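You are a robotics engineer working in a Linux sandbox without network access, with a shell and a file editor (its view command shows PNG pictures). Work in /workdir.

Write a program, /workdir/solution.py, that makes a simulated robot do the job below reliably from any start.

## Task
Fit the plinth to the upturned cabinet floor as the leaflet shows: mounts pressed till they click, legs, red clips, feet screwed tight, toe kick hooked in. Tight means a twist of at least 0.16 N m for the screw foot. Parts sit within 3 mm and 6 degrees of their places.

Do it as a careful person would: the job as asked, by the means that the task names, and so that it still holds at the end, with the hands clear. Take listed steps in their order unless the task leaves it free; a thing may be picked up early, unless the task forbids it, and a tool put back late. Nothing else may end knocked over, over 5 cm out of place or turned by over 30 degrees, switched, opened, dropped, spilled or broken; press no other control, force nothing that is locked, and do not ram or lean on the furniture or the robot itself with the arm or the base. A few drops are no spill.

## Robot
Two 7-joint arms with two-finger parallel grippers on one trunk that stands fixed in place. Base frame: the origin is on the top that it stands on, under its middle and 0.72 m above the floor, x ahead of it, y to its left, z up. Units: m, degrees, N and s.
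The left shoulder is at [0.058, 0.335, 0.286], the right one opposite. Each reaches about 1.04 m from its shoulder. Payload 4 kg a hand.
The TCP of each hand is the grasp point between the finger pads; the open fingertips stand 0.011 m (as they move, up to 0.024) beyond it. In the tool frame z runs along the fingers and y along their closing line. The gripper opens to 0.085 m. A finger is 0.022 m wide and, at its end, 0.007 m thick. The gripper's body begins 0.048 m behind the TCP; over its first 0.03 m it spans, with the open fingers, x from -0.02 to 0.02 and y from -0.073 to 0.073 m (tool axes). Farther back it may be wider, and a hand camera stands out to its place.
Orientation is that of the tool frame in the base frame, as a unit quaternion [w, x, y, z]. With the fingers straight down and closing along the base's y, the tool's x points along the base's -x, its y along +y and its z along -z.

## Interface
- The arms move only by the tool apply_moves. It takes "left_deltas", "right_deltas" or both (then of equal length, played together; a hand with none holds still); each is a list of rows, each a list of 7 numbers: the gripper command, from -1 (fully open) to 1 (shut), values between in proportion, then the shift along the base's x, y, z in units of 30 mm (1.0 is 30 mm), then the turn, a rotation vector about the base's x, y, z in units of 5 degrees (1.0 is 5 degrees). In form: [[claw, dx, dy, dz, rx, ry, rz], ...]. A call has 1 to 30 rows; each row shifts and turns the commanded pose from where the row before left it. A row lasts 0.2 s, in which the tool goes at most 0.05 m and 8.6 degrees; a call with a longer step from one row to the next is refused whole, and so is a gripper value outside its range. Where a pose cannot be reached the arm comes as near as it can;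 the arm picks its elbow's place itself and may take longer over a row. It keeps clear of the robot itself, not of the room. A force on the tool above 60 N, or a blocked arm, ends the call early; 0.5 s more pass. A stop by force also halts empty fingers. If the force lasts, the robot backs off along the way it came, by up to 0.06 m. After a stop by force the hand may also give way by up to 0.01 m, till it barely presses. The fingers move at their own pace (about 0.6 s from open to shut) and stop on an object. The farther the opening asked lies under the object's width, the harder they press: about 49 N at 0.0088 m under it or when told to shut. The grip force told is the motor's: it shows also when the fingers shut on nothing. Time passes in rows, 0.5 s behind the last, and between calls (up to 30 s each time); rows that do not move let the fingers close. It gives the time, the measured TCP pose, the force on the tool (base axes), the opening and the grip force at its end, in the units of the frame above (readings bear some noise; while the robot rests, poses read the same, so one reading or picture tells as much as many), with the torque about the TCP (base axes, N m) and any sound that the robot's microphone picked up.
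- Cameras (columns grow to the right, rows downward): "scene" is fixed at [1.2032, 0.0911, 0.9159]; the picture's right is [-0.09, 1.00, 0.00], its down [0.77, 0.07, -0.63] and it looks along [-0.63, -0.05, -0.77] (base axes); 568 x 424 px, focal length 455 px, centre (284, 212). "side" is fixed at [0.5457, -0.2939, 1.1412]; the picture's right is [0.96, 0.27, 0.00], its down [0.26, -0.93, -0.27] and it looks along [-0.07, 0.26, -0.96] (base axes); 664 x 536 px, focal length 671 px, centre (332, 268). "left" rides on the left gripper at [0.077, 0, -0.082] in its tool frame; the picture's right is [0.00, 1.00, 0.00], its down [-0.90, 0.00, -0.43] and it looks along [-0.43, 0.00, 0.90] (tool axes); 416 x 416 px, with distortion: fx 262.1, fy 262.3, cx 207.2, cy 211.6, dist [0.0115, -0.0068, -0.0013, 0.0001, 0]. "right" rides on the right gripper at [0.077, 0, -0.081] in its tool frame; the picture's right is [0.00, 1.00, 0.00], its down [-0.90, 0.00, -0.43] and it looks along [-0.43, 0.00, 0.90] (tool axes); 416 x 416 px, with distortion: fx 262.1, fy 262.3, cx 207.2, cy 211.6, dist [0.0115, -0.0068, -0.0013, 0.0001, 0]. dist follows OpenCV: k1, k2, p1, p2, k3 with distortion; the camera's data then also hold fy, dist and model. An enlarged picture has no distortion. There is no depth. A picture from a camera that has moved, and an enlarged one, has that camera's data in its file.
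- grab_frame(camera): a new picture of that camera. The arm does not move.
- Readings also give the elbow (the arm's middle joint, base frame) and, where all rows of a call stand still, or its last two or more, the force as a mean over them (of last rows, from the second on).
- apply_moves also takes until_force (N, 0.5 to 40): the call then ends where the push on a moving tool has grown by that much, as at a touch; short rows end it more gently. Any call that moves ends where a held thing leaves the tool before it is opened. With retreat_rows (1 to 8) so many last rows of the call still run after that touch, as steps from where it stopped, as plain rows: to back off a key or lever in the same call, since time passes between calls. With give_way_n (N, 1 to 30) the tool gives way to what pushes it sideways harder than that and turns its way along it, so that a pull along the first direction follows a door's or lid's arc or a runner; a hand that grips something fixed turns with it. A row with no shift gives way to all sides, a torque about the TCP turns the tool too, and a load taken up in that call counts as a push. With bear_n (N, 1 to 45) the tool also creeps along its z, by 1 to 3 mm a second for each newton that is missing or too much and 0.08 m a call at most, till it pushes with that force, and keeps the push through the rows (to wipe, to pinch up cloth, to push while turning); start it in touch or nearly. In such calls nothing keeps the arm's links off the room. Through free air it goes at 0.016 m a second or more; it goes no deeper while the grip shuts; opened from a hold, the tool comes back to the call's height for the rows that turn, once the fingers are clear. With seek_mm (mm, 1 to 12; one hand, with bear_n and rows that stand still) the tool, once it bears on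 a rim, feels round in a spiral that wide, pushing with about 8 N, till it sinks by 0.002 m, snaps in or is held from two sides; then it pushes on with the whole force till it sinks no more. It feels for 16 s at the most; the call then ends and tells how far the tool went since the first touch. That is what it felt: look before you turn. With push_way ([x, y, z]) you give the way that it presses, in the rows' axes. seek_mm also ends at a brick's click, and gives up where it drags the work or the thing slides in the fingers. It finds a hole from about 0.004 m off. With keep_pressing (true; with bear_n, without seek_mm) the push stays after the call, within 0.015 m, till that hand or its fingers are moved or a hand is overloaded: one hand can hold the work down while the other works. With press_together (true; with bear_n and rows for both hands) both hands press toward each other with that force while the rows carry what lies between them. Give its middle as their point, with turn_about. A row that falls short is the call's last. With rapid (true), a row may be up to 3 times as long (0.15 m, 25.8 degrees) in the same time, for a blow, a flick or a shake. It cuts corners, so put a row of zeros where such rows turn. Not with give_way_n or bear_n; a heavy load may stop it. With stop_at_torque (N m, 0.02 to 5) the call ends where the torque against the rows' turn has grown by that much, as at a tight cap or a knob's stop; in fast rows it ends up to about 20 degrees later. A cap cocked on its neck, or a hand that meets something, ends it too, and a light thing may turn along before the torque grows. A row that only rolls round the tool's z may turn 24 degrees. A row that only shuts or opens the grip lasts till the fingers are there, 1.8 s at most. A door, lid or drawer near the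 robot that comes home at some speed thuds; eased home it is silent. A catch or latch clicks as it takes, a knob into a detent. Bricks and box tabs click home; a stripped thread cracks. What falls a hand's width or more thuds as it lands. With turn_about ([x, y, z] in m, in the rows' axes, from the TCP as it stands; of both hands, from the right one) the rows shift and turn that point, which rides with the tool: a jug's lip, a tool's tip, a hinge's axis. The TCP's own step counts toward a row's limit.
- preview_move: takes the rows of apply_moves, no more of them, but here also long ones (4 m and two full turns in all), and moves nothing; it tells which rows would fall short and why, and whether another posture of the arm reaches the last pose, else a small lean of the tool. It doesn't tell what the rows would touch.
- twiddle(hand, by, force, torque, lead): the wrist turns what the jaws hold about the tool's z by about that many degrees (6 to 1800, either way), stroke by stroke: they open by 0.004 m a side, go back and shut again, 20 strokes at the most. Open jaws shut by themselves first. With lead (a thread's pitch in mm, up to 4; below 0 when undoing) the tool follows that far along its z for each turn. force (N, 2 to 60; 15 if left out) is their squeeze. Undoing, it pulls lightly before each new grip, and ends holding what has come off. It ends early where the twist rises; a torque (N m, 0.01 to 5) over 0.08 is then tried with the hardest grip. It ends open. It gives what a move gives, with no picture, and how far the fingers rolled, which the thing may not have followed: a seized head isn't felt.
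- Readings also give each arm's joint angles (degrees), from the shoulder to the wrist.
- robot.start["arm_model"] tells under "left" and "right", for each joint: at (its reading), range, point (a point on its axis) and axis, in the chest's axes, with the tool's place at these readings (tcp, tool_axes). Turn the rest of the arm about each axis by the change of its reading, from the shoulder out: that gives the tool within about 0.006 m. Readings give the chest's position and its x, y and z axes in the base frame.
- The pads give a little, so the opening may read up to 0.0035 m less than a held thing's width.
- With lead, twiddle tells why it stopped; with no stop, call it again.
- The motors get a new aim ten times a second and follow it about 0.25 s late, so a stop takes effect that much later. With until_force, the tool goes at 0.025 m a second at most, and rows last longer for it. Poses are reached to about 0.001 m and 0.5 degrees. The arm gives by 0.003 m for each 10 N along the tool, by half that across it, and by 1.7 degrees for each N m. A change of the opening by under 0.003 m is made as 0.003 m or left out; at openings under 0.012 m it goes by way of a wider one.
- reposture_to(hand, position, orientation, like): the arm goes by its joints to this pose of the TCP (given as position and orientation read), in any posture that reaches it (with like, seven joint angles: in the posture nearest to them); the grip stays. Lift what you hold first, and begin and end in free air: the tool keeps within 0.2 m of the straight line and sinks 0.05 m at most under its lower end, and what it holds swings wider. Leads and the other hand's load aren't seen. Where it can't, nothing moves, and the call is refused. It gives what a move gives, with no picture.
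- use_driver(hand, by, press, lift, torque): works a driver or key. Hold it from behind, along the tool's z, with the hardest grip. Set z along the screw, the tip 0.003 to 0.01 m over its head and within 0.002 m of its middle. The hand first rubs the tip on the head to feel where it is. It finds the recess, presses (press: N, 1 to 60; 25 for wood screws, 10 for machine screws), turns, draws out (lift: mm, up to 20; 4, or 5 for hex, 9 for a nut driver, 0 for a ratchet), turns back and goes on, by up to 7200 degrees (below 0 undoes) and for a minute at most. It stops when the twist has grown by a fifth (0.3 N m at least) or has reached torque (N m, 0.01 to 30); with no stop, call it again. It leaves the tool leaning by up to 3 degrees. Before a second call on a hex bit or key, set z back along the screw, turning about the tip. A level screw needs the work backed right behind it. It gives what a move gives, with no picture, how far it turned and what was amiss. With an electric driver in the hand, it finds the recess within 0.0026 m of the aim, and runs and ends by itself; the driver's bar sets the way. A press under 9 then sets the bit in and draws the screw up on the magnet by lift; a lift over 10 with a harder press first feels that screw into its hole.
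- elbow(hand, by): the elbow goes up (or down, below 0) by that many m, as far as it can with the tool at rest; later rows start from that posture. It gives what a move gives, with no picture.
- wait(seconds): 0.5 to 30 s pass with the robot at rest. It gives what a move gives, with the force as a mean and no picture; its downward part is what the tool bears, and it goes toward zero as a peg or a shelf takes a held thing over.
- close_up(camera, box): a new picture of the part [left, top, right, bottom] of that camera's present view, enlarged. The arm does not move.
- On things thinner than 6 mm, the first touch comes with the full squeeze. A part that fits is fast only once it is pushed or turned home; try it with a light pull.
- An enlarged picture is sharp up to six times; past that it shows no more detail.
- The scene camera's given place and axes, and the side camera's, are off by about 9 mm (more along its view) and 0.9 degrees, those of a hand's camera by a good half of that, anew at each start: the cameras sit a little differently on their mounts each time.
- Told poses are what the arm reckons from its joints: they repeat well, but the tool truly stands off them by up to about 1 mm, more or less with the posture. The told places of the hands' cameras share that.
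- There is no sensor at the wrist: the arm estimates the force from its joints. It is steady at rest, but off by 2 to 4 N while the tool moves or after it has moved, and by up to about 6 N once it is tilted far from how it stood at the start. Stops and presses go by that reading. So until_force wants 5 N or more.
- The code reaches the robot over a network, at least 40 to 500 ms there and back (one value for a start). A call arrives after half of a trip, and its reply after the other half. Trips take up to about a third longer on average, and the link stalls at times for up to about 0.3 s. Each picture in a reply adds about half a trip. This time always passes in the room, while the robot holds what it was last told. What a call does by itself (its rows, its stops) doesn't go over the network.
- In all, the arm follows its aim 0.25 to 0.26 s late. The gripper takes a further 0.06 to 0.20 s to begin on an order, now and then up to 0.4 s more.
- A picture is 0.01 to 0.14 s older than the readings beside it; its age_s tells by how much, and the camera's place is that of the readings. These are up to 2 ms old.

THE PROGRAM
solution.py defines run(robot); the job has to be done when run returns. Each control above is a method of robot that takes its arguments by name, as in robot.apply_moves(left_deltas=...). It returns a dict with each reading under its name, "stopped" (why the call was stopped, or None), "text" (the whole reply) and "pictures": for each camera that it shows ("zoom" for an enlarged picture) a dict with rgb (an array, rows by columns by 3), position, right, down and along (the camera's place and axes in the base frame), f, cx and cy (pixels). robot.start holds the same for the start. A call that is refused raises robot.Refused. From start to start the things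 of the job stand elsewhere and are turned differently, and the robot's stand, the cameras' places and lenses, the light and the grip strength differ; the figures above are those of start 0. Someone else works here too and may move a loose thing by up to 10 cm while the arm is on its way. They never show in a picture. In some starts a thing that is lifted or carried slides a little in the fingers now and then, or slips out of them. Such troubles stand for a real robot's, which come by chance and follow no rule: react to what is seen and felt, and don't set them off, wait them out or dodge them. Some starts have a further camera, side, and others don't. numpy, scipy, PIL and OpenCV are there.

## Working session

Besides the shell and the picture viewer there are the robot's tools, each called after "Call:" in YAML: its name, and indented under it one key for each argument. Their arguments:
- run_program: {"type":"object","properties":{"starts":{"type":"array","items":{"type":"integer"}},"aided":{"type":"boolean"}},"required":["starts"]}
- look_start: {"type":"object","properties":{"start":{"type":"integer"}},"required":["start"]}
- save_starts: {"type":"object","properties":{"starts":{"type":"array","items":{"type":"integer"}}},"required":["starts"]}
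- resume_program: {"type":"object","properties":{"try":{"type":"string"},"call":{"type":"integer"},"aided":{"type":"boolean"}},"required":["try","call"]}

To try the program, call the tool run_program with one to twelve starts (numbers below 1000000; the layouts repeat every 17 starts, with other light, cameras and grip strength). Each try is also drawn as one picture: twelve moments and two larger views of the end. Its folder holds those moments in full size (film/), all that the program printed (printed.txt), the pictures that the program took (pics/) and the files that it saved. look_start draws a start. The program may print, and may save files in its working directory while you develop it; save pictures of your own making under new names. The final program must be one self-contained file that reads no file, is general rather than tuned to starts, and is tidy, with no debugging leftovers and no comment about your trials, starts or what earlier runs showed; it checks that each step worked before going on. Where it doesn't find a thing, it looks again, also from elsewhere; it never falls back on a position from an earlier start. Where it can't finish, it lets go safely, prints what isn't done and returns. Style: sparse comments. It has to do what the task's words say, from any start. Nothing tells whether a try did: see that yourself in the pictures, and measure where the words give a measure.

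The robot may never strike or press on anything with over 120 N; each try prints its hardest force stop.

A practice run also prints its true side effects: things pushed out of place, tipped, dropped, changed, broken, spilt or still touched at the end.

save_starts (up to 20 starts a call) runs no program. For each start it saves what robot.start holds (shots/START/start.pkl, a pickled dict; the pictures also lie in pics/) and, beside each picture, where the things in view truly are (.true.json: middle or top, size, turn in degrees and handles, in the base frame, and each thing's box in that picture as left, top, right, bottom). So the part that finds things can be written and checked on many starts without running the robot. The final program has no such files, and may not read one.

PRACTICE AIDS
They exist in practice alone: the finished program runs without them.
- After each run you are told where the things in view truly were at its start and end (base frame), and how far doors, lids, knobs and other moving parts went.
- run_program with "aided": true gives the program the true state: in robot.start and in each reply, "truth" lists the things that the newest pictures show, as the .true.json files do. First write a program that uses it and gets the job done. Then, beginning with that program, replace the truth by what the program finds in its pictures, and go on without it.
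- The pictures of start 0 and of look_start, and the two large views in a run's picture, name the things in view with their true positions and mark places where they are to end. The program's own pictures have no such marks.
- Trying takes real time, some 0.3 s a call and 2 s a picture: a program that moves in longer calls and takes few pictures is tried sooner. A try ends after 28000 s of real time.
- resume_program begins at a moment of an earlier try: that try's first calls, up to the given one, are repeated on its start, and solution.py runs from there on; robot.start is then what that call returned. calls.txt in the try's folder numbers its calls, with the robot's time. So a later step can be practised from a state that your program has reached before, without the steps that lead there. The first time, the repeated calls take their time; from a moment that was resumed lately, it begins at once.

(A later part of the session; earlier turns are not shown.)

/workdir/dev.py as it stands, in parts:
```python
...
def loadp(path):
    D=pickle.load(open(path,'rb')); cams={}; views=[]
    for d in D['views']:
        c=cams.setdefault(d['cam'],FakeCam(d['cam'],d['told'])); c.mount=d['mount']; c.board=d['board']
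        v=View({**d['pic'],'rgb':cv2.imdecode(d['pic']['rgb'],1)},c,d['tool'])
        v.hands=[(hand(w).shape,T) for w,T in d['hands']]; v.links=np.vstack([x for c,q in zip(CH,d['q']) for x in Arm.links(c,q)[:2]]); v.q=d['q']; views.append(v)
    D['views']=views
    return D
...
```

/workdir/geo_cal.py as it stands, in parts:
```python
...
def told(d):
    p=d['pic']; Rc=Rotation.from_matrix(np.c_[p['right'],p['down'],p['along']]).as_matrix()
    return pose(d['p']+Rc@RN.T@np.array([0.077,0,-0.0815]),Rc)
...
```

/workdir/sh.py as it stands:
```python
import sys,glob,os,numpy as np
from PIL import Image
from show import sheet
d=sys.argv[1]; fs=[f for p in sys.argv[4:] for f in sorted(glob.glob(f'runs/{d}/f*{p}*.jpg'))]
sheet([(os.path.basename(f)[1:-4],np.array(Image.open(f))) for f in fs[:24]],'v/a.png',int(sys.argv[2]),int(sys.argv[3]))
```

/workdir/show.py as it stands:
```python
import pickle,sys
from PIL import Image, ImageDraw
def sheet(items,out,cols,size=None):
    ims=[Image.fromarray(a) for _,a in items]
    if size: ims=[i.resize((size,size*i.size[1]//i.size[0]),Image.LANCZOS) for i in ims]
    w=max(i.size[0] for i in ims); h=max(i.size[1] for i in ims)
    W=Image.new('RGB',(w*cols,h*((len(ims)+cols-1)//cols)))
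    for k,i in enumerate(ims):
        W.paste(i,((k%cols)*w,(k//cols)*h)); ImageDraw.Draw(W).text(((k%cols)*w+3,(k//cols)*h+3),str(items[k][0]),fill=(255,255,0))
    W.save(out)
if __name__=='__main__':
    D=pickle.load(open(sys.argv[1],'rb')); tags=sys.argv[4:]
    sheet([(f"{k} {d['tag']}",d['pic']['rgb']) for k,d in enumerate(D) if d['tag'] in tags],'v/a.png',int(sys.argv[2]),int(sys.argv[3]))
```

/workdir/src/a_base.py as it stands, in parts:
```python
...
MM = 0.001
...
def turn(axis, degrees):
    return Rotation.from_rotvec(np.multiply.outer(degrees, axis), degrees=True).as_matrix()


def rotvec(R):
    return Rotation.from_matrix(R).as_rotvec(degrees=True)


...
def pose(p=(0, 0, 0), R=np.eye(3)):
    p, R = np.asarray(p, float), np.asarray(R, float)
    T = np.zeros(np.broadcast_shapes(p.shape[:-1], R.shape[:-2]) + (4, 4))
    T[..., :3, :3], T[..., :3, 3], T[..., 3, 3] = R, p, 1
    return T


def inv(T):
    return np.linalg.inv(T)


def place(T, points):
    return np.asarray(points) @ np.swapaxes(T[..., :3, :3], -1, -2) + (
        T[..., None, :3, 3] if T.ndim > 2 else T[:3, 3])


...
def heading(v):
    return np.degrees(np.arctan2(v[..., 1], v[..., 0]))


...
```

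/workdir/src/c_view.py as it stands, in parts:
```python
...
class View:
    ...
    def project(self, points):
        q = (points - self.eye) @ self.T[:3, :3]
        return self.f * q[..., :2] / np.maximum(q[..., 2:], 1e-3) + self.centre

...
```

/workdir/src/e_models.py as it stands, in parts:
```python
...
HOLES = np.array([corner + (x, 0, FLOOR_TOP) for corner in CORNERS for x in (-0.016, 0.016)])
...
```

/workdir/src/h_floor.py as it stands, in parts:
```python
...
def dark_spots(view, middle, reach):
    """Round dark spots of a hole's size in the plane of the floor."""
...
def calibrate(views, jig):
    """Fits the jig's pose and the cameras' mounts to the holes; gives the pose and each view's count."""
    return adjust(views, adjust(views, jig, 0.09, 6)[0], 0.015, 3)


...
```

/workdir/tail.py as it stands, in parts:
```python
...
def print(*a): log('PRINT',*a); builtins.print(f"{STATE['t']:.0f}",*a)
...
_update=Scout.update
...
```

```bash
cd /workdir; ls runs/017_start43/f02[34]* ; python3 sh.py 017_start43 3 520 0237 0242 0246; grep -v "^ *contact\|^ *press\|inspect leg NONE" runs/017_start43/log.txt | cut -c1-200 | sed -n '75,220p'
```

```text
runs/017_start43/f0230_16confirm0.jpg
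runs/017_start43/f0237_17confirm0.jpg
runs/017_start43/f0242_18inspect0.jpg
runs/017_start43/f0242_19inspect0.jpg
runs/017_start43/f0246_20inspect0.jpg
runs/017_start43/f0246_21confirm0.jpg
[520s #342]   confirm mount ok col 0.96 out 0.63 w 1.4 moved [0.2 0.1 0. ] [ 0.1  0.2 -0. ] err [ 1.1 -0.4 -0.3] tilt 1.3/0 yaw -0.1
[520s #342]   aim [ 2.8 -1.1  0. ] [ 0.   0.  -0.2]
[528s #346]   contact 0.4  [-1.3  1.3]
[532s #350]   confirm leg ok col 0.99 out 0.80 w 0.1 moved [ 1.3 -2.7  0.2] [ 0.2  0.  -0.3] err [-0.1 -2.3 -0.3] tilt 0.2/0 yaw 0.9
[534s #351] == real 908 cpu 111 rss 823
[548s #356]   confirm leg ok col 0.90 out 0.86 w 1.0 moved [ 1.6 -0.9 -0.4] [-0.3  0.4 -0.6] err [ 0.6  1.1 -0.9] tilt 0.5/0 yaw 0.3
[548s #356] seize left leg at [422.6 -42.3  55.1] tilt 30 grasp tilt 30 width 26
[560s #362] == real 942 cpu 118 rss 823
[566s #365] insert left leg at [-115.   -45.    78.5] tilt 30
[566s #366]   inspect leg ok col 0.67 out 0.40 w 0.8 moved [ 2.4  1.2 -5. ] [-0.8 -2.  -1.6] err [-2.5 -1.8 -0.9] tilt 2.0/0 yaw -1.4
[566s #366]   confirm mount ok col 0.91 out 0.92 w 1.0 moved [-0.4 -2.9 -0.8] [ 0.7  0.3 -0.5] err [-0.9 -1.3 -1.1] tilt 0.6/0 yaw -0.2
[566s #366]   aim [ 0.6 -2.3  0. ] [ 0.   0.  -0.4]
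[576s #370]   contact 3.5  [-0.4 -0.9]
[588s #378]   inspect leg ok col 0.65 out 0.46 w 1.0 moved [1.6 1.  2.7] [ 3.3 -1.1 -1. ] err [-1.5 -1.4  1.2] tilt 3.9/2 yaw -2.7
[588s #378]   confirm mount ok col 0.91 out 0.77 w 2.0 moved [1.3 1.2 0.7] [ 0.5  0.5 -0.1] err [ 0.5 -0.1 -0.4] tilt 1.3/0 yaw -0.3
[588s #378]   aim [ 2.1 -1.3  0. ] [ 0.   0.  -0.5]
[596s #382]   contact 15.8  [0.2 0.6]
[608s #390]   inspect leg ok col 0.62 out 0.45 w 1.1 moved [-2.3 -3.6  1.8] [-4.2  3.8 -1.1] err [1.2 0.1 0.5] tilt 5.7/4 yaw -4.0
[608s #390]   confirm mount ok col 0.92 out 0.78 w 2.0 moved [-0.2 -0.9  0.7] [-0.4 -0.3  0.4] err [ 0.3 -1.   0.3] tilt 0.8/0 yaw 0.1
[608s #390]   aim [ 1.8 -2.   0. ] [ 0.   0.  -0.1]
[616s #394]   contact 16.6  [0.1 0.7]
[620s #396] PRINT Trying again: the leg did not go in.
[621s #397] == real 1029 cpu 120 rss 823
[624s #399] set_down left
[624s #400]   inspect leg ok col 0.80 out 0.69 w 0.8 moved [-0.4 -0.7 -1.8] [-0.2  1.6 -0. ] err [ 0.3 -1.5 -0.3] tilt 1.6/1 yaw -3.8
[629s #402]   contact 0.0  [0.4 0.2]
[633s #406]   confirm leg ok col 0.97 out 0.89 w 1.0 moved [ 0.7  0.6 -0.4] [0.5 0.1 3.7] err [-0.4 -1.  -0.9] tilt 0.7/0 yaw -0.3
[634s #407] == real 1046 cpu 120 rss 823
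[634s #407] audit 
[646s #420]   confirm leg ok col 0.93 out 0.63 w 0.7 moved [-1.8  1.7 -0.1] [-0.4  0.8  1.4] err [-1.9  0.4 -0.4] tilt 0.9/0 yaw 1.3
[648s #421] == real 1063 cpu 122 rss 823
[663s #425]   confirm leg ok col 1.00 out 0.84 w 1.0 moved [-2.8  0.1 -0.1] [-0.  -0.4  0.2] err [-3.2 -0.9 -0.9] tilt 0.6/0 yaw -0.1
[663s #425] seize left leg at [-0.6 11.9 73.1] tilt 1 grasp tilt 0 width 26
[673s #430]   inspect leg ok col 0.91 out 0.42 w 0.5 moved [-1.6  0.5  0.7] [-9.8 -7.7 -1.1] err [ 2.  -3.4  0.3] tilt 8.2/1 yaw -1.8
[676s #431] == real 1098 cpu 131 rss 823
[678s #433] insert left leg at [-115.   -45.    78.5] tilt 8
[678s #434]   inspect leg ok col 0.95 out 0.46 w 0.5 moved [-2.1  1.2  3. ] [-0.3  0.1 -0.5] err [ 1.2 -2.2 -4. ] tilt 0.3/8 yaw -1.3
[678s #434]   confirm mount ok col 0.95 out 0.94 w 1.0 moved [-3.   0.2 -0.7] [-0.2 -0.4  0.4] err [-2.8 -0.8 -0.4] tilt 0.5/0 yaw 0.4
[678s #434]   aim [-1.4 -1.7  0. ] [0.  0.  0.3]
[686s #438]   contact 9.9  [-1.1  0.7]
[701s #446]   confirm mount ok col 0.83 out 0.70 w 2.0 moved [ 0.1 -0.1 -0. ] [-0.2 -0.2  0. ] err [-2.7 -0.8 -0.5] tilt 0.4/0 yaw 0.5
[701s #446]   aim [-1.3 -1.7  0. ] [0.  0.  0.3]
[711s #450]   contact 11.7  [-0.3  0.2]
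[725s #458]   inspect leg ok col 0.93 out 0.41 w 0.5 moved [-6.   5.   4.4] [-0.6 -1.7  0. ] err [ 1.4 -3.2  1.1] tilt 2.0/8 yaw -1.4
[725s #458]   confirm mount ok col 0.88 out 0.70 w 2.0 moved [ 0.1 -0.   0.1] [-0.1 -0.   0. ] err [-2.6 -0.8 -0.3] tilt 0.3/0 yaw 0.5
[725s #458]   aim [-1.2 -1.7  0. ] [0.  0.  0.3]
[732s #462]   contact 15.5  [-0.1  0.1]
[737s #464] PRINT Trying again: the leg did not go in.
[738s #465] == real 1193 cpu 136 rss 823
[741s #467] set_down left
[741s #468]   inspect leg ok col 0.64 out 0.66 w 0.7 moved [-2.2  1.3 -1.1] [-2.2 -3.8 -0.8] err [-1.3 -1.5  0.5] tilt 4.2/6 yaw -2.7
[746s #470]   contact 0.7  [ 0.5 -0.2]
[750s #474]   confirm leg ok col 0.99 out 0.78 w 1.0 moved [-0.4  0.2 -0.5] [ 0.7 -0.1  2.2] err [-2.7 -1.2 -0.3] tilt 0.6/0 yaw 0.4
[751s #475] == real 1210 cpu 136 rss 823
[751s #475] audit 
[763s #488]   confirm leg ok col 0.93 out 0.70 w 0.7 moved [-1.1  1.2 -0. ] [ 0.5 -0.8 -0.3] err [-3.   1.6 -0.5] tilt 0.3/0 yaw 1.0
[766s #489] == real 1226 cpu 137 rss 823
[781s #493]   confirm leg ok col 1.00 out 0.87 w 1.0 moved [-0.3  3.5 -0.4] [-0.5 -0.1  0.1] err [-3.   2.2 -0.7] tilt 0.1/0 yaw 0.5
[781s #493] seize left leg at [  2.3 -47.5  73.3] tilt 0 grasp tilt 0 width 26
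[792s #498]   inspect leg ok col 0.77 out 0.49 w 0.5 moved [-4.6 -3.6 -1.8] [-7.9  9.9 -1.4] err [-5.1 -2.4 -0.8] tilt 7.9/1 yaw -1.4
[794s #499] == real 1264 cpu 147 rss 823
[796s #501] insert left leg at [-115.   -45.    78.5] tilt 7
[796s #502]   inspect leg ok col 0.68 out 0.59 w 0.7 moved [ 0.6  1.2 -1. ] [-1.5  0.8 -0.5] err [-3.7 -0.6 -1.3] tilt 1.5/8 yaw -2.2
[796s #502]   confirm mount ok col 0.87 out 0.98 w 1.0 moved [-0.6  3.1 -0.7] [-0.4  0.3 -0.1] err [-3.1  2.2 -1. ] tilt 0.2/0 yaw 0.4
[796s #502]   aim [-1.7  1.5  0. ] [0.  0.  0.2]
[805s #506]   contact 12.9  [0.6 0.3]
[817s #514]   inspect leg ok col 0.76 out 0.56 w 1.0 moved [ 2.7  3.6 -1.4] [-4.6  3.2  0.1] err [-1.3  3.1 -2.4] tilt 5.4/6 yaw -2.2
[817s #514]   confirm mount ok col 0.87 out 0.54 w 1.9 moved [ 1.9  0.1 -1. ] [ 0.7 -0.2 -0.8] err [-1.2  2.3 -2. ] tilt 0.5/0 yaw -0.4
[817s #514]   aim [0.2 1.4 0. ] [ 0.   0.  -0.5]
[826s #518]   contact -2.6  [-0.1  0.7]
[830s #522]   confirm leg ok col 0.98 out 0.90 w 0.3 moved [-1.9  1.3 -0.1] [-0.2 -0.2  0.1] err [-3.3  2.1 -0.6] tilt 0.3/0 yaw -0.7
[832s #523] == real 1321 cpu 148 rss 823
[862s #527]   confirm leg ok col 0.98 out 0.61 w 1.0 moved [-0.2 -3.2 -0.6] [-1.  -1.8  0.3] err [-2.1 -2.6  0.2] tilt 91.0/90 yaw 18.5
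[862s #527] seize left leg at [302.4 262.2  13.2] tilt 1 grasp tilt 90 width 26
[874s #533] == real 1387 cpu 173 rss 823
[874s #533] hand_over left
[893s #541]   confirm leg ok col 0.96 out 0.93 w 0.2 moved [0.4 0.5 0.2] [-1.2 -0.5 -0.2] err [-0.9  0.8  0.8] tilt 46.0/46 yaw 14.4
[893s #541] seize right leg at [  0.9  20.  190.8] tilt 46 grasp tilt 0 width 26
[909s #550]   inspect leg ok col 1.00 out 0.51 w 0.1 moved [-1.4  0.9 -0.9] [ 0.8 -0.8  0. ] err [-1.5  0.4 -1.7] tilt 47.0/46 yaw 15.5
[911s #551] == real 1433 cpu 177 rss 823
[919s #553] insert right leg at [115.  -45.   78.5] tilt 1
[919s #554]   inspect leg ok col 0.41 out 0.78 w 0.7 moved [ 0.  -0.4 -0. ] [0.3 0.1 0.2] err [ 1.  -1.4 -1.6] tilt 0.3/1 yaw 0.4
[919s #554]   confirm mount ok col 0.94 out 0.87 w 1.0 moved [-1.4 -0.5 -0.3] [-0.4  0.2  0. ] err [-0.7 -1.1 -1.8] tilt 0.8/0 yaw -0.2
[919s #554]   aim [ 0.9 -2.1  0. ] [0.  0.  0.6]
[928s #558]   contact -0.6  [0.1 0. ]
[932s #562]   confirm leg ok col 0.98 out 0.98 w 0.3 moved [ 0.  -1.6  0. ] [0.2 0.1 0.4] err [-1.3 -0.7 -0.5] tilt 0.3/0 yaw -0.4
[934s #563] == real 1462 cpu 177 rss 823
[947s #569]   confirm leg ok col 1.00 out 0.63 w 0.9 moved [-0.2 -2.5 -0.2] [ 0.1  0.  -0.5] err [-1.4 -1.9 -0.3] tilt 90.1/90 yaw -0.3
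[947s #569] seize left leg at [170.3 238.5  12.7] tilt 1 grasp tilt 90 width 26
[958s #574]   inspect leg ok col 0.97 out 0.43 w 0.2 moved [-9.2  0.6  5.4] [-0.4  0.4 -3.5] err [-2.5 -0.6 -2.3] tilt 89.7/90 yaw 30.3
[960s #575] == real 1491 cpu 180 rss 823
[960s #575] hand_over left
[976s #583]   confirm leg NONE col 0.00 out 0.05 w 0.0 moved [-0.   0.2  0.2] [-0.2  0.1  0.2] err [-1.6 -2.8 -0.3] tilt 46.8/48 yaw -17.1
[976s #583] seize right leg at [ -0.2  19.9 190.6] tilt 47 grasp tilt 0 width 26
[994s #593] == real 1539 cpu 184 rss 823
[999s #595] insert right leg at [115.   65.   78.5] tilt 0
[999s #596]   inspect leg ok col 0.67 out 0.65 w 0.7 moved [-0.2  0.6 -3.5] [-2.   3.   0.8] err [-1.4  0.2  0.2] tilt 3.6/4 yaw 0.9
[999s #596]   confirm mount ok col 0.92 out 0.90 w 1.0 moved [-3.   1.7 -0.4] [-0.3  0.1  0.3] err [-1.3 -0.2 -0.9] tilt 0.4/0 yaw 0.3
[999s #596]   aim [-0.9 -0.8  0. ] [0.  0.  0.1]
[1008s #600]   contact 0.2  [0.5 0.1]
[1012s #604]   confirm leg ok col 1.00 out 0.96 w 0.2 moved [-0.3 -0.7  0.1] [ 0.1 -0.3 -0.1] err [-0.6 -0.2 -0.4] tilt 0.3/0 yaw 0.1
[1014s #605] == real 1570 cpu 184 rss 823
[1025s #611]   confirm clip ok col 0.95 out 0.88 w 0.9 moved [-1.4 -2.8 -0.8] [-0.3 -0.8 -0.1] err [-2.4 -2.3 -0.5] tilt 0.8/0 yaw 0.2
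[1025s #611] seize left clip at [228.2  25.5  21.4] tilt 1 grasp tilt 0 width 36
[1035s #616]   inspect clip ok col 0.87 out 0.57 w 0.8 moved [-0.9 -0.9 -0.4] [ 0.5  0.5 -2.1] err [-2.9 -1.6 -1.1] tilt 0.3/0 yaw -2.7
[1037s #617] == real 1597 cpu 186 rss 823
[1039s #619] insert left clip at [115. -45.  64.] tilt 1
[1039s #620]   inspect clip ok col 0.93 out 0.67 w 0.4 moved [-0.4 -0.3 -1.4] [2.1 2.  0.3] err [-2.7 -1.4 -1.8] tilt 3.0/3 yaw -1.5
[1039s #620]   confirm leg ok col 0.98 out 0.95 w 0.0 moved [-2.2  0.1  0. ] [0.5 0.1 0.3] err [-3.5 -0.5 -0.5] tilt 0.7/0 yaw -0.2
[1039s #620]   aim [-2.1 -1.8  0. ] [0.  0.  0.6]
[1052s #624]   contact -1.5 NO STOP [0.1 0.2]
[1056s #628]   confirm clip ok col 0.92 out 0.96 w 0.1 moved [-2.3 -1.5 -0.2] [0.3 0.1 2.8] err [-2.8 -0.6 -0.3] tilt 0.3/0 yaw -0.1
[1058s #629] == real 1629 cpu 186 rss 823
[1067s #633]   confirm clip ok col 0.87 out 0.80 w 1.0 moved [ 1.5 -3.5 -1. ] [ 0.5 -0.4  0. ] err [-0.3 -2.6 -0.6] tilt 15.4/15 yaw -0.2
[1067s #633] seize left clip at [475.7 117.7  11.6] tilt 0 grasp tilt 15 width 36
[1078s #638]   inspect clip ok col 0.91 out 0.53 w 0.8 moved [ 0.5 -1.7 -0.9] [0.4 0.4 2.1] err [-0.9 -2.3 -1.4] tilt 15.5/15 yaw 2.0
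[1080s #639] == real 1655 cpu 190 rss 823
[1086s #642] set_down left
[1086s #643]   inspect clip ok col 0.96 out 0.80 w 0.8 moved [ 0.3 -0.8  0.2] [-0.  -0.2 -1.1] err [ 0.2 -1.8 -1.7] tilt 0.1/0 yaw 0.9
[1091s #645]   contact -1.7  [ 0.4 -0.2]
[1095s #649]   confirm clip ok col 0.96 out 0.92 w 1.0 moved [-0.4  0.4  0.2] [ 0.2  0.2 -0.7] err [-1.  -1.5 -1.5] tilt 0.3/0 yaw 0.3
[1096s #650] == real 1679 cpu 190 rss 823
[1108s #656]   confirm clip ok col 0.95 out 0.92 w 0.9 moved [-0.7  2.3  0.8] [-0.4  0.3 -0.1] err [-1.7  0.8 -0.6] tilt 0.5/0 yaw 0.2
[1108s #656] seize right clip at [  1.3 -47.7  39.4] tilt 1 grasp tilt 0 width 36
[1119s #661]   inspect clip ok col 0.92 out 0.85 w 0.7 moved [-0.8  0.6 -0.1] [ 0.2 -0.4 -0.2] err [-0.9  0.2  0.6] tilt 0.3/0 yaw -0.9
[1120s #662] == real 1704 cpu 191 rss 823
[1129s #664] insert right clip at [-115.  -45.   64.] tilt 0
[1129s #665]   inspect clip ok col 0.42 out 0.96 w 0.8 moved [-0.2 -0.1 -0. ] [0.3 0.  0.4] err [-0.3 -1.2  0.5] tilt 0.4/0 yaw 0.4
[1129s #665]   confirm leg ok col 0.97 out 0.93 w 0.3 moved [ 3.1 -3.6  0.2] [ 0.1 -0.1  0.5] err [-0.3 -1.5 -0.4] tilt 0.3/0 yaw -0.3
[1129s #665]   aim [ 1.  -2.2  0. ] [0.  0.  0.5]
[1141s #669]   contact 0.2  [-0.2 -0.3]
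[1144s #673]   confirm clip ok col 1.00 out 0.90 w 0.0 moved [ 0.7 -2.5  0.1] [-0.  -0.   0.7] err [-0.2 -1.   0.2] tilt 0.0/0 yaw -0.1
[1146s #674] == real 1741 cpu 192 rss 823
[1163s #680]   confirm foot ok col 0.95 out 0.89 w 1.0 moved [-2.5 -2.5 -1. ] [-0.9 -0.8  0. ] err [-3.7 -1.4 -1.3] tilt 1.4/0 yaw 0.0
[1163s #680] seize left foot at [312.6  -0.4  26.7] tilt 1 grasp tilt 0 width 43
[1174s #685]   inspect foot NONE col 0.91 out 0.23 w 0.8 moved [-0.8  0.5 -1.7] [1.8 0.9 0. ] err [-2.4  1.1 -3.5] tilt 1.0/0 yaw 0.0
[1174s #685]   inspect foot NONE col 0.94 out 0.25 w 0.9 moved [-2.2  2.7  2.9] [5.7 3.1 0.1] err [-3.8  3.2 -6.9] tilt 5.2/0 yaw 0.0
[1174s #685]   inspect foot NONE col 0.88 out 0.30 w 0.8 moved [-4.3  6.2 -0.8] [2.5 1.3 0. ] err [-1.8 -0.  -2.4] tilt 1.6/0 yaw 0.0
[1174s #685]   inspect foot NONE col 0.93 out 0.26 w 0.8 moved [ 2.9 -5.3 -2.3] [-0.4 -0.2 -0. ] err [-3.1  2.1 -4.3] tilt 2.0/0 yaw 0.0
[1174s #685]   inspect foot NONE col 0.91 out 0.35 w 0.8 moved [-1.7  2.   0. ] [11.8  7.8  0. ] err [-2.1  0.6 -1.3] tilt 7.3/0 yaw 0.0
[1174s #685]   inspect foot NONE col 0.91 out 0.30 w 0.9 moved [-0.4 -0.1 -4.6] [-8.7 -5.9 -0.2] err [-3.4  2.5 -6. ] tilt 8.1/0 yaw 0.0
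[1174s #685]   inspect foot NONE col 0.92 out 0.29 w 0.8 moved [-5.6  8.1  4.2] [4.  2.1 0. ] err [-2.9  1.8 -5.4] tilt 3.2/0 yaw 0.0
[1174s #685]   inspect foot NONE col 0.96 out 0.26 w 0.9 moved [ 1.1 -2.6  1.2] [7.4 4.2 0.1] err [-4.7  4.7 -8.7] tilt 7.2/0 yaw 0.0
[1174s #685]   inspect foot NONE col 0.93 out 0.24 w 0.8 moved [-2.8  3.6  4.3] [17.7 11.   0.3] err [-3.1  2.  -5. ] tilt 1.0/0 yaw 0.0
[1174s #685]   inspect foot NONE col 0.88 out 0.22 w 0.8 moved [-5.4  7.8 -0.1] [16.  10.   0.2] err [-1.6 -0.3 -1.1] tilt 2.6/0 yaw 0.0
[1174s #685]   inspect foot NONE col 0.91 out 0.28 w 0.8 moved [ 2.3 -4.3  0.7] [ 8.   5.7 -0.1] err [-2.4  1.1 -0.8] tilt 11.6/0 yaw 0.0
```

View /workdir/v/a.png

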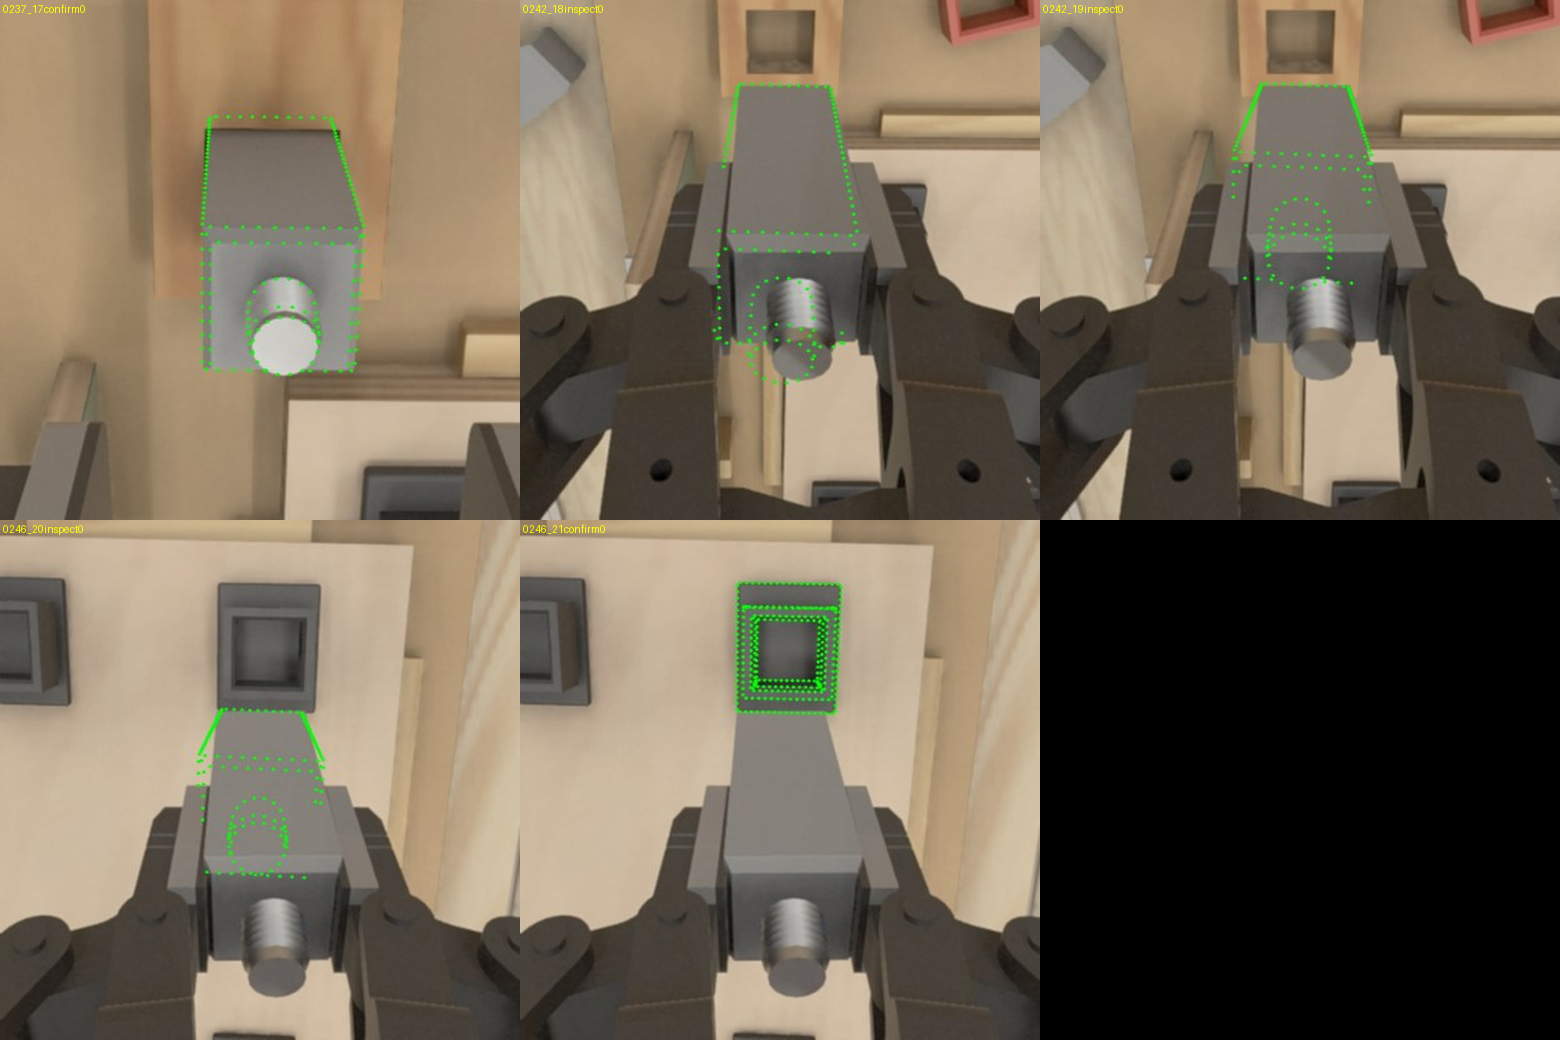

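```bash
cd /workdir; cat t15.py; cat t16.py; ls runs/017_start43/p01*; head -60 runs/017_start43/mycalls.txt | grep -v close_up | cut -c1-200; grep -v close_up runs/017_start43/mycalls.txt | sed -n '20,45p' | cut -c1-200
```

```text
from dev import *
run=sys.argv[1]; f=sorted(glob.glob(f'runs/{run}/p*_update.pkl'))[0]; D=loadp(f); vs=D['views']; J=D['jig']
print('jig',J[:3,3],heading(J[:3,0]),[ (t['centre'],t['yaw']) for t in D['truth'] if 'floor' in t['name']])
for c in {v.camera for v in vs}:
    M=inv(c.told)@c.mount; print(c.name,M[:3,3]*1e3,rotvec(M[:3,:3]))
items=[]
for v in vs:
    v.T=v.tool@v.camera.told
    sp=dark_spots(v,J[:3,3],.23); T,pairs=match_holes(sp,J) if len(sp) else (None,[])
    print(v.camera.name,v.size,len(sp),len(pairs))
    st=np.arange(-.2,.2,.001); im=v.sample(v.project(place(J,grid(st,st*.7,FLOOR_TOP).reshape(-1,3)).reshape(400,400,3))).astype(np.uint8)
    for p in place(inv(J),sp): cv2.circle(im,(int(p[0]*1000+200),int(p[1]*1000/.7+200)),10,(255,0,0),1)
    items.append((f'{v.camera.name} {len(pairs)}',im))
sheet(items,'v/a.png',6,300)
# offline: calibrate + find all from a run's survey pickle
from dev import *
import resource
KN={'leg mount':MOUNT,'square plinth leg':LEG,'toe kick clip':CLIP,'screw foot':FOOT,'toe kick':KICK}
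CEN={CLIP:(0,-.0105,0),KICK:(0,.0087,0)}
def rss(): return resource.getrusage(0).ru_maxrss//1024
class R:
    arms=[]
    def known(s,but=()): return [b for b in s.fixtures+[s.mast]+s.columns+s.parts if b.shape and b not in but]
def do(run):
    f=sorted(glob.glob(f'runs/{run}/p*_update.pkl'))[0]; D=loadp(f); vs=D['views']; t0=time.time()
    for v in vs: v.camera.mount=v.camera.told; v.T=v.tool@v.camera.told
    J0=next(j for j in map(find_floor,vs) if j is not None)
    J,counts=calibrate(vs,J0); print(run,'first',J0[:2,3],'jig',J[:2,3],round(heading(J[:3,0]),2),counts,'rss',rss())
    rig=R(); rig.jig=J; rig.parts=[]; rig.fixtures=[]
    mast=np.array([rod(48,0,70),rod(32,70,90),slab(-102,69,-26,26,84,112),rod(22,110,1200)]); rig.mast=Body(mast,shape=outline(mast))
    rig.columns=[Body(c,shape=outline(c)) for c in (np.array([rod(50,0,335,60,y)]) for y in (330,-330))]
    balance(vs,J); sc=Scout(rig); sh=sc.search(vs).parts((LEAFLET,),(0.1,),most=1)
    if sh: rig.fixtures=[Body(sh[0].solids,sh[0].T,LEAFLET.shape),easel(sh[0].T)]
    sc.update(vs)
    tr=eval(open(f'runs/{run}/truth0.txt').read()) if 0 else D['truth']
    errs=[]
    for p in rig.parts:
        c=place(p.T,CEN.get(p.kind,(0,0,0))); ts=[t for t in tr if KN.get(t['name']) is p.kind]
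        t=min(ts,key=lambda t:np.linalg.norm(c-t['centre'])) if ts else None
        errs.append(f"{p.kind.name[0]}{np.linalg.norm(c-t['centre'])*1e3:.1f}/{angle(p.T[:3,2],Z)-t['tilt']:.0f}" if t else p.kind.name[0]+'?')
    print('  leaflet',len(sh),'missing',sc.missing(),' '.join(errs),f'cpu {time.time()-t0:.0f} rss',rss(),flush=True)
if __name__=='__main__':
    for run in sys.argv[1:]: do(run)
runs/017_start43/p0116_update.pkl
runs/017_start43/p0121_1confirm.pkl
runs/017_start43/p0126_2inspect.pkl
runs/017_start43/p0131_3inspect.pkl
runs/017_start43/p0145_4confirm.pkl
runs/017_start43/p0150_5confirm.pkl
runs/017_start43/p0155_6inspect.pkl
runs/017_start43/p0160_7inspect.pkl
runs/017_start43/p0173_8confirm.pkl
runs/017_start43/p0178_9confirm.pkl
runs/017_start43/p0183_10inspect.pkl
runs/017_start43/p0188_11inspect.pkl
[1s #1]    apply_moves left {} p [421.2 182.4 380.8] F [-0.2  0.   1. ] w 85.1 q [  3.  13. -33.  80.   7.  89. 151.]  
[3s #2]    apply_moves right {} p [ 499.  -334.6  380.1] F [ 1.1 -1.6 -0.2] w 85.1 q [ 43.  28. -74.  74.  27.  97. 154.]  
[5s #3]    reposture_to left {} p [380.2 570.2 415.7] F [ 1.   0.  -0.3] w 85.1 q [ 38.  12.  -2.  73.   0.  95. 122.]  
[6s #4]    wait  {}  
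[12s #5]    reposture_to right {} p [ 380.  -570.7  415.7] F [-1.7  1.4 -1.2] w 85.1 q [-35.  12.  -3.  73.   1.  95.  57.]  
[13s #6]    wait  {}  
[24s #25]    reposture_to right {} p [ 316.8 -219.   369.8] F [ 1.4 -1.3  0.1] w 85.1 q [14.  3.  5. 93.  3. 94. 20.]  
[25s #26]    wait  {}  
[32s #36]    reposture_to right {} p [ 201.6 -104.9  369.4] F [2.  0.4 1.1] w 85.1 q [ 36.   1.  28.  95.  -5.  94. -26.]  
[33s #37]    wait  {}  
[40s #47]    reposture_to right {} p [  87.1 -220.1  369.7] F [ 0.6 -1.6  0.2] w 85.1 q [104. -28.  -0. 115. -10.  96. -77.]  
[41s #48]    wait  {}  
[49s #58]    reposture_to right {} p [436.1   4.4 317.5] F [-0.5 -0.9  0.6] w 85.1 q [ 44.  22.   0.  78.  -4.  73. -16.]  
[50s #59]    wait  {}  
[65s #73]    wait  {}  
[74s #83]    reposture_to left {} p [639.8 474.8 311.4] F [-0.2  1.6  4.6] w 85.1 q [ 32.  42.  -0.  55. -36.  88.  -1.]  
[75s #84]    wait  {}  
[86s #94]    reposture_to left {} p [515.3 357.5 329.1] F [1.7 1.2 4.7] w 85.1 q [  12.    7.    4.  100.  -22.   56. -125.]  
[87s #95]    wait  {}  
[94s #105]    reposture_to left {} p [467.3  -7.9 319. ] F [0.7 0.7 0.8] w 85.1 q [-41.  30.  -2.  65.   5.  84. -73.]  
[95s #106]    wait  {}  
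[101s #111]    reposture_to left {} p [370.7 -79.1 295.7] F [-2.6 -0.3  3. ] w 85.1 q [-65.  27.  -2.  78.  25.  76.  -9.]  
[102s #112]    wait  {}  
[102s #116] update cpu 54 missing 0 gone [] new [('toe kick', [0, 155, 63], 0), ('mount', [-309, 157, 32], 0), ('mount', [-411, 110, 32], 0), ('mount', [-245, 63, 30], 31), ('mount', [-447, -100, 23],
[134s #117]    wait  {}  
[134s #117] == real 357 cpu 66 rss 823
[137s #118]    reposture_to left {} p [-309.   156.9  136. ] F [-0.2 -1.7  2.5] w 85.1 q [-76.  32.  -1.  98.   1.  51. -14.]  
[138s #119]    wait  {}  
[140s #120]    apply_moves left {} p [-309.   156.9  136. ] F [-0.3 -1.3  2.6] w 54.4 q [-76.  32.  -1.  98.   1.  51. -14.]  
[140s #121]   confirm mount ok col 0.99 out 0.96 w 1.0 moved [-2.4  0.9 -1.6] [ 0.4 -0.3 -0.2] err [-2.7  0.6 -1.1] tilt 0.7/0 yaw -0.3
[140s #121] seize left mount at [-309.8  159.3   30.9] tilt 1 grasp tilt 0 width 36
[141s #122]    apply_moves left {} p [-311.5  159.1  131.4] F [-0.5 -0.3  3.3] w 54.4 q [-77.  32.  -1.  98.   1.  50. -14.]  
[145s #123]    apply_moves left {'until_force': 10} p [-311.1  159.5   54.2] F [-0.2  1.3 -0.3] w 54.4 q [-76.  40.  -1. 102.   2.  39. -15.]  
[146s #124]    apply_moves left {} p [-311.1  159.6   54. ] F [-0.3  0.7  0. ] w 35.9 q [-76.  40.  -1. 102.   2.  39. -15.]  
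[150s #125]    apply_moves left {'until_force': 30} p [-312.   160.1  134.3] F [-0.8  1.1  0.7] w 35.9 q [-76.  32.  -1.  98.   2.  51. -15.]  
[150s #126]   inspect mount ok col 0.94 out 0.54 w 0.8 moved [-0.2  0.3 -0.4] [-0.  -0.1  0.1] err [-0.8  2.1 -1.8] tilt 0.6/0 yaw -0.3
[152s #127]    wait  {}  
[152s #127] == real 376 cpu 67 rss 823
[154s #128]    reposture_to left {} p [-176.4  128.2  168.8] F [ 0.  -0.4  3.1] w 35.9 q [-59.  26.  -1. 100.   1.  54. -33.]  
[157s #129]    reposture_to left {} p [ 90.8  65.3 118.6] F [-1.2 -0.6  3.2] w 35.9 q [-27.  38.   1.  89.  -1.  53. -71.]  
```

```bash
cd /workdir; cat > t17.py <<'EOF'
from dev import *
for run in sys.argv[1:]:
    f=sorted(glob.glob(f'runs/{run}/p*_update.pkl'))[0]; D=loadp(f); vs=D['views']
    for v in vs: v.camera.mount=v.camera.told; v.T=v.tool@v.camera.told
    J0=next(j for j in map(find_floor,vs) if j is not None)
    J,counts=calibrate(vs,J0); print(run,'jig',J[:2,3],round(heading(J[:3,0]),2),counts,[ (t['centre'],t['yaw']) for t in D['truth'] if 'floor' in t['name']])
    for c in dict.fromkeys(v.camera for v in vs):
        M=inv(c.told)@c.mount; print('  ',c.name,(M[:3,3]*1e3).round(1),rotvec(M[:3,:3]).round(2), 'f',[round(v.f*416/v.size[0],1) for v in vs if v.camera is c][0])
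    for v in vs:
        sp=dark_spots(v,J[:3,3],.185)
        if not len(sp): continue
        H=place(J,HOLES); d=sp[None]-H[:,None]; k=np.linalg.norm(d,axis=-1).argmin(1); e=d[np.arange(8),k][:,:2]*1e3; ok=np.linalg.norm(e,axis=1)<6
        print('     ',v.camera.name,ok.sum(),'mean',e[ok].mean(0).round(2),'sd',e[ok].std(0).round(2),'eye',place(inv(J),v.eye).round(2))
EOF
python3 t17.py 017_start43 017_start34 017_start37 017_start40 2>&1 | grep -v Warn
```

```text
017_start43 jig [ 0.4976 -0.01  ] 45.21 [8, 8, 0, 4, 6, 8, 8, 3, 7, 4, 8, 8] [([0.499, -0.011, 0.023], 45.0)]
   scene [ 5.4 -0.6 -3.1] [-0.73  0.01 -0.17] f 426.6
   side [ 0.7  0.1 -5.7] [-0.01  0.2   0.28] f 340.3
   right [-3.3 -1.8 11.3] [0.06 0.1  0.07] f 262.1
   left [-1.1  1.  -2.5] [ 0.17 -0.51 -0.38] f 262.1
      scene 8 mean [ 0.   -0.01] sd [0.18 0.18] eye [ 1.08 -0.37  0.92]
      side 8 mean [-0.01  0.  ] sd [0.06 0.05] eye [ 0.06 -0.21  1.17]
      right 2 mean [-0.09  0.96] sd [0.02 0.02] eye [-0.21 -0.08  0.43]
      right 4 mean [-0.02 -0.04] sd [0.03 0.02] eye [-0.22  0.2   0.43]
      right 6 mean [-0.    0.16] sd [0.23 0.1 ] eye [-0.5   0.2   0.43]
      right 8 mean [ 0.2  -0.49] sd [0.06 0.15] eye [0.03 0.08 0.4 ]
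      right 8 mean [0.65 0.33] sd [0.1  0.07] eye [-0.09 -0.21  0.31]
      left 3 mean [-0.51 -0.21] sd [0.31 0.19] eye [0.23 0.08 0.48]
      left 7 mean [-0.04 -0.61] sd [0.18 1.  ] eye [0.54 0.27 0.37]
      left 4 mean [-0.98 -0.24] sd [0.46 0.07] eye [0.25 0.35 0.37]
      left 8 mean [0.55 0.52] sd [0.71 0.8 ] eye [0.05 0.01 0.41]
      left 8 mean [-0.36  0.63] sd [0.3  0.32] eye [-0.19 -0.02  0.38]
017_start34 jig [ 0.4985 -0.011 ] 45.01 [8, 8, 4, 6, 5, 8, 8, 3, 6, 4, 8, 8] [([0.499, -0.011, 0.023], 45.0)]
   scene [ 7.4  1.2 -5.9] [0.73 0.68 0.21] f 309.1
   side [-0.8 -0.9  8.4] [-0.02  0.11 -0.  ] f 392.8
   right [ 2.2 -4.1 -0.6] [-0.38 -0.14  0.27] f 262.1
   left [ 1.3 -0.4 10.6] [-0.51  0.07  0.55] f 262.1
      scene 8 mean [ 0. -0.] sd [0.11 0.09] eye [ 0.67 -0.31  0.9 ]
      side 8 mean [-0.  0.] sd [0.16 0.06] eye [-0.06 -0.32  1.12]
      right 4 mean [0.18 0.04] sd [0.05 0.1 ] eye [-0.25 -0.04  0.47]
      right 6 mean [ 0.01 -0.11] sd [0.09 0.05] eye [-0.47  0.17  0.43]
      right 5 mean [-0.03  0.06] sd [0.07 0.05] eye [-0.4  -0.27  0.37]
      right 8 mean [0.04 0.1 ] sd [0.04 0.08] eye [ 0.09 -0.03  0.41]
      right 8 mean [ 0.09 -0.05] sd [0.07 0.05] eye [-0.12  0.12  0.37]
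      left 3 mean [ 0.05 -0.02] sd [0.02 0.07] eye [0.27 0.06 0.46]
      left 6 mean [ 0.03 -0.06] sd [0.12 0.2 ] eye [0.56 0.24 0.36]
      left 4 mean [-0.06 -0.17] sd [0.02 0.09] eye [0.28 0.32 0.36]
      left 8 mean [-0.05  0.13] sd [0.04 0.11] eye [ 0.08 -0.03  0.4 ]
      left 8 mean [-0.17 -0.12] sd [0.05 0.1 ] eye [-0.16 -0.05  0.36]
017_start37 jig [ 0.499  -0.0106] 45.02 [8, 8, 4, 3, 8, 8, 8, 6, 3, 0, 8, 8] [([0.499, -0.011, 0.023], 45.0)]
   scene [-0.4 -6.5 12.4] [ 0.1  -0.34 -0.44] f 355.4
   side [ 0.4  1.5 -9.8] [-0.77 -0.03  0.47] f 461.3
   right [ 1.6  5.  -1.8] [-0.29  0.25  0.22] f 262.1
   left [-2.  -0.6 -0. ] [-0.12  0.23  0.4 ] f 262.1
      scene 8 mean [ 0. -0.] sd [0.19 0.06] eye [ 0.55 -0.44  0.76]
      side 8 mean [-0.  0.] sd [0.08 0.09] eye [ 0.2  -0.41  1.42]
      right 4 mean [ 0.03 -0.03] sd [0.06 0.04] eye [-0.29  0.14  0.48]
      right 3 mean [-0.09  0.  ] sd [0.06 0.02] eye [-0.27 -0.14  0.44]
      right 8 mean [ 0.   -0.09] sd [0.13 0.23] eye [-0.53 -0.16  0.37]
      right 8 mean [0.01 0.12] sd [0.04 0.06] eye [ 0.09 -0.01  0.41]
      right 8 mean [ 0.13 -0.02] sd [0.08 0.03] eye [-0.11  0.13  0.38]
      left 6 mean [-0.06  0.04] sd [0.06 0.04] eye [0.41 0.25 0.44]
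      left 3 mean [ 0.1  -0.25] sd [0.02 0.02] eye [ 0.3  -0.02  0.48]
      left 8 mean [0.01 0.03] sd [0.06 0.09] eye [-0.16  0.06  0.37]
      left 8 mean [-0.03  0.07] sd [0.15 0.11] eye [0.32 0.1  0.24]
017_start40 jig [ 0.4989 -0.01  ] 45.03 [8, 8, 4, 4, 6, 8, 8, 0, 7, 4, 8, 8] [([0.499, -0.011, 0.023], 45.0)]
   scene [ -2.6  -0.9 -21.4] [ 0.58 -0.11  0.53] f 279.8
   side [ 0.6 -0.3 -2.6] [-0.05  0.01 -0.63] f 461.3
   right [-4.4  6.  -2. ] [ 0.33  0.27 -0.71] f 262.1
   left [0.2 1.  8.7] [ 0.11 -0.11 -0.21] f 262.1
      scene 8 mean [0. 0.] sd [0.16 0.15] eye [ 0.51 -0.18  0.97]
      side 8 mean [-0. -0.] sd [0.04 0.07] eye [ 0.13 -0.45  1.39]
      right 4 mean [-0.25 -0.29] sd [0.08 0.04] eye [-0.26 -0.14  0.44]
      right 4 mean [-0.1   0.34] sd [0.05 0.1 ] eye [-0.18  0.2   0.44]
      right 6 mean [-0.08 -0.13] sd [0.14 0.12] eye [-0.46  0.19  0.44]
      right 8 mean [-0.39 -0.48] sd [0.1  0.12] eye [0.03 0.09 0.41]
      right 8 mean [ 0.26 -0.32] sd [0.06 0.1 ] eye [ 0.06 -0.14  0.38]
      left 2 mean [-1.07  1.07] sd [0.   0.02] eye [0.28 0.08 0.47]
      left 7 mean [-0.14  0.19] sd [0.1  0.27] eye [0.57 0.27 0.36]
      left 4 mean [0.41 0.44] sd [0.07 0.08] eye [0.29 0.34 0.37]
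      left 8 mean [0.39 0.17] sd [0.19 0.32] eye [ 0.09 -0.    0.4 ]
      left 8 mean [-0.07  0.58] sd [0.22 0.37] eye [-0.15 -0.02  0.37]
```

```bash
cd /workdir; cat > t18.py <<'EOF'
from dev import *
np.set_printoptions(precision=2)
for run in sys.argv[1:]:
    f=sorted(glob.glob(f'runs/{run}/p*_update.pkl'))[0]; D=loadp(f); vs=D['views']
    for v in vs: v.camera.mount=v.camera.told; v.T=v.tool@v.camera.told
    J0=next(j for j in map(find_floor,vs) if j is not None)
    J,counts=calibrate(vs,J0); print(run)
    JT=pose((.4987,-.0107,0),turn(Z,45))
    for v in vs[2:]:
        sp=dark_spots(v,J[:3,3],.185)
        if not len(sp): continue
        H=place(J,HOLES); d=sp[None]-H[:,None]; k=np.linalg.norm(d,axis=-1).argmin(1); e=d[np.arange(8),k][:,:2]*1e3; ok=np.linalg.norm(e,axis=1)<6
        if ok.sum()<6: continue
        rays=(v.project(sp[k[ok]])-v.centre)/v.f
        def m(x):
            q=place(inv(v.tool@v.camera.told@pose(x[:3]*MM,Rotation.from_rotvec(x[3:],degrees=True).as_matrix()))@JT,HOLES[ok]); return (q[:,:2]-rays*q[:,2:]).ravel()/MM
        r=least_squares(m,np.zeros(6))
        print('  ',v.camera.name,ok.sum(),r.x,'rms',np.sqrt((r.fun**2).mean()).round(3),'q',v.q[v.camera.name=='right'].round())
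        if '-v' in sys.argv or run.endswith('43'): print((e[ok]@J[:2,:2]).T)
EOF
python3 t18.py 017_start43 017_start34 017_start40 2>&1 | grep -v Warn
```

```text
017_start43
   right 6 [-1.97 -2.6  11.17 -0.04 -0.07  0.21] rms 0.028 q [104. -28.  -0. 115. -10.  96. -77.]
[[ 0.22  0.07 -0.1  -0.24  0.41  0.31]
 [ 0.1   0.18  0.19  0.26  0.01 -0.03]]
   right 8 [-1.58 -2.89 10.73 -0.05 -0.05  0.21] rms 0.05 q [ 44.  21.   0.  78.  -4.  73. -16.]
[[-0.09 -0.11 -0.35 -0.31 -0.04 -0.1  -0.41 -0.25]
 [-0.36 -0.44 -0.55 -0.62 -0.41 -0.41 -0.51 -0.61]]
   right 8 [-2.   -2.64 10.67  0.01 -0.05  0.21] rms 0.032 q [ 3. 28. -0. 83. 29. 76. 27.]
[[ 0.54  0.59  0.81  0.86  0.67  0.58  0.75  0.7 ]
 [-0.18 -0.09 -0.25 -0.25 -0.27 -0.27 -0.29 -0.25]]
   left 7 [-4.95  1.27 -5.97  0.38 -0.07  0.02] rms 0.021 q [ 32.  42.  -0.  55. -36.  88.  -1.]
[[ 0.44  0.36 -0.01 -0.19 -1.42 -1.34 -1.07]
 [ 0.46  0.35 -0.   -0.1  -0.94 -1.04 -1.5 ]]
   left 8 [-4.44  0.8  -5.43  0.06  0.07  0.06] rms 0.042 q [-41.  30.  -2.  65.   5.  84. -73.]
[[ 2.22  1.74 -0.16 -0.42  1.57  1.33 -0.09 -0.11]
 [ 0.49  0.47  0.22  0.36 -0.5  -0.48 -0.37 -0.36]]
   left 8 [-5.52  0.77 -5.24  0.31 -0.06 -0.  ] rms 0.036 q [-65.  27.  -2.  78.  25.  76. -10.]
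[[ 0.47  0.13  0.14  0.28  0.37  0.15 -0.11  0.11]
 [ 1.12  1.12  1.01  0.98  0.1   0.05  0.6   0.62]]
017_start34
   right 6 [ 2.29 -3.2  -0.47 -0.28 -0.1   0.32] rms 0.029 q [  58.  -30.    8.  115.   -6.   90. -116.]
   right 8 [ 2.63 -3.29 -0.62 -0.23 -0.2   0.28] rms 0.034 q [ 27.  34.   2.  59.   7.  85. -30.]
   right 8 [ 2.3  -3.31 -0.43 -0.25 -0.12  0.33] rms 0.023 q [  40.   11.    0.   96.   -2.   57. -111.]
   left 6 [ 1.68 -0.26 10.56 -0.5   0.    0.49] rms 0.033 q [ 30.  49.   0.  42. -36.  93.  -6.]
   left 8 [ 1.56 -0.35 10.19 -0.48  0.03  0.54] rms 0.031 q [-39.  35.   0.  55.   4.  88. -69.]
   left 8 [ 0.47 -0.69 10.55 -0.58  0.11  0.57] rms 0.016 q [-61.  30.  -1.  73.  24.  76.  -5.]
017_start40
   right 6 [-3.15  4.7  -1.48  0.18  0.1  -0.79] rms 0.031 q [ 84. -25.   1. 114. -10.  90. -96.]
   right 8 [-3.39  4.5  -2.    0.09  0.17 -0.75] rms 0.022 q [ 39.  25.   0.  73.   1.  74. -52.]
   right 8 [-4.27  5.47 -1.61  0.21  0.3  -0.68] rms 0.03 q [21. 38. -1. 55. 15. 89. 22.]
   left 7 [ 0.77  0.8   9.17  0.1  -0.08 -0.09] rms 0.023 q [ 32.  50.   2.  40. -37.  96.  -4.]
   left 8 [ 0.98  0.56  9.91 -0.04 -0.17 -0.1 ] rms 0.027 q [-37.  32.  -0.  61.   4.  86. -68.]
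   left 8 [ 1.14  0.36  9.29  0.2  -0.17 -0.15] rms 0.033 q [-60.  26.  -2.  79.  25.  73.  -6.]
```

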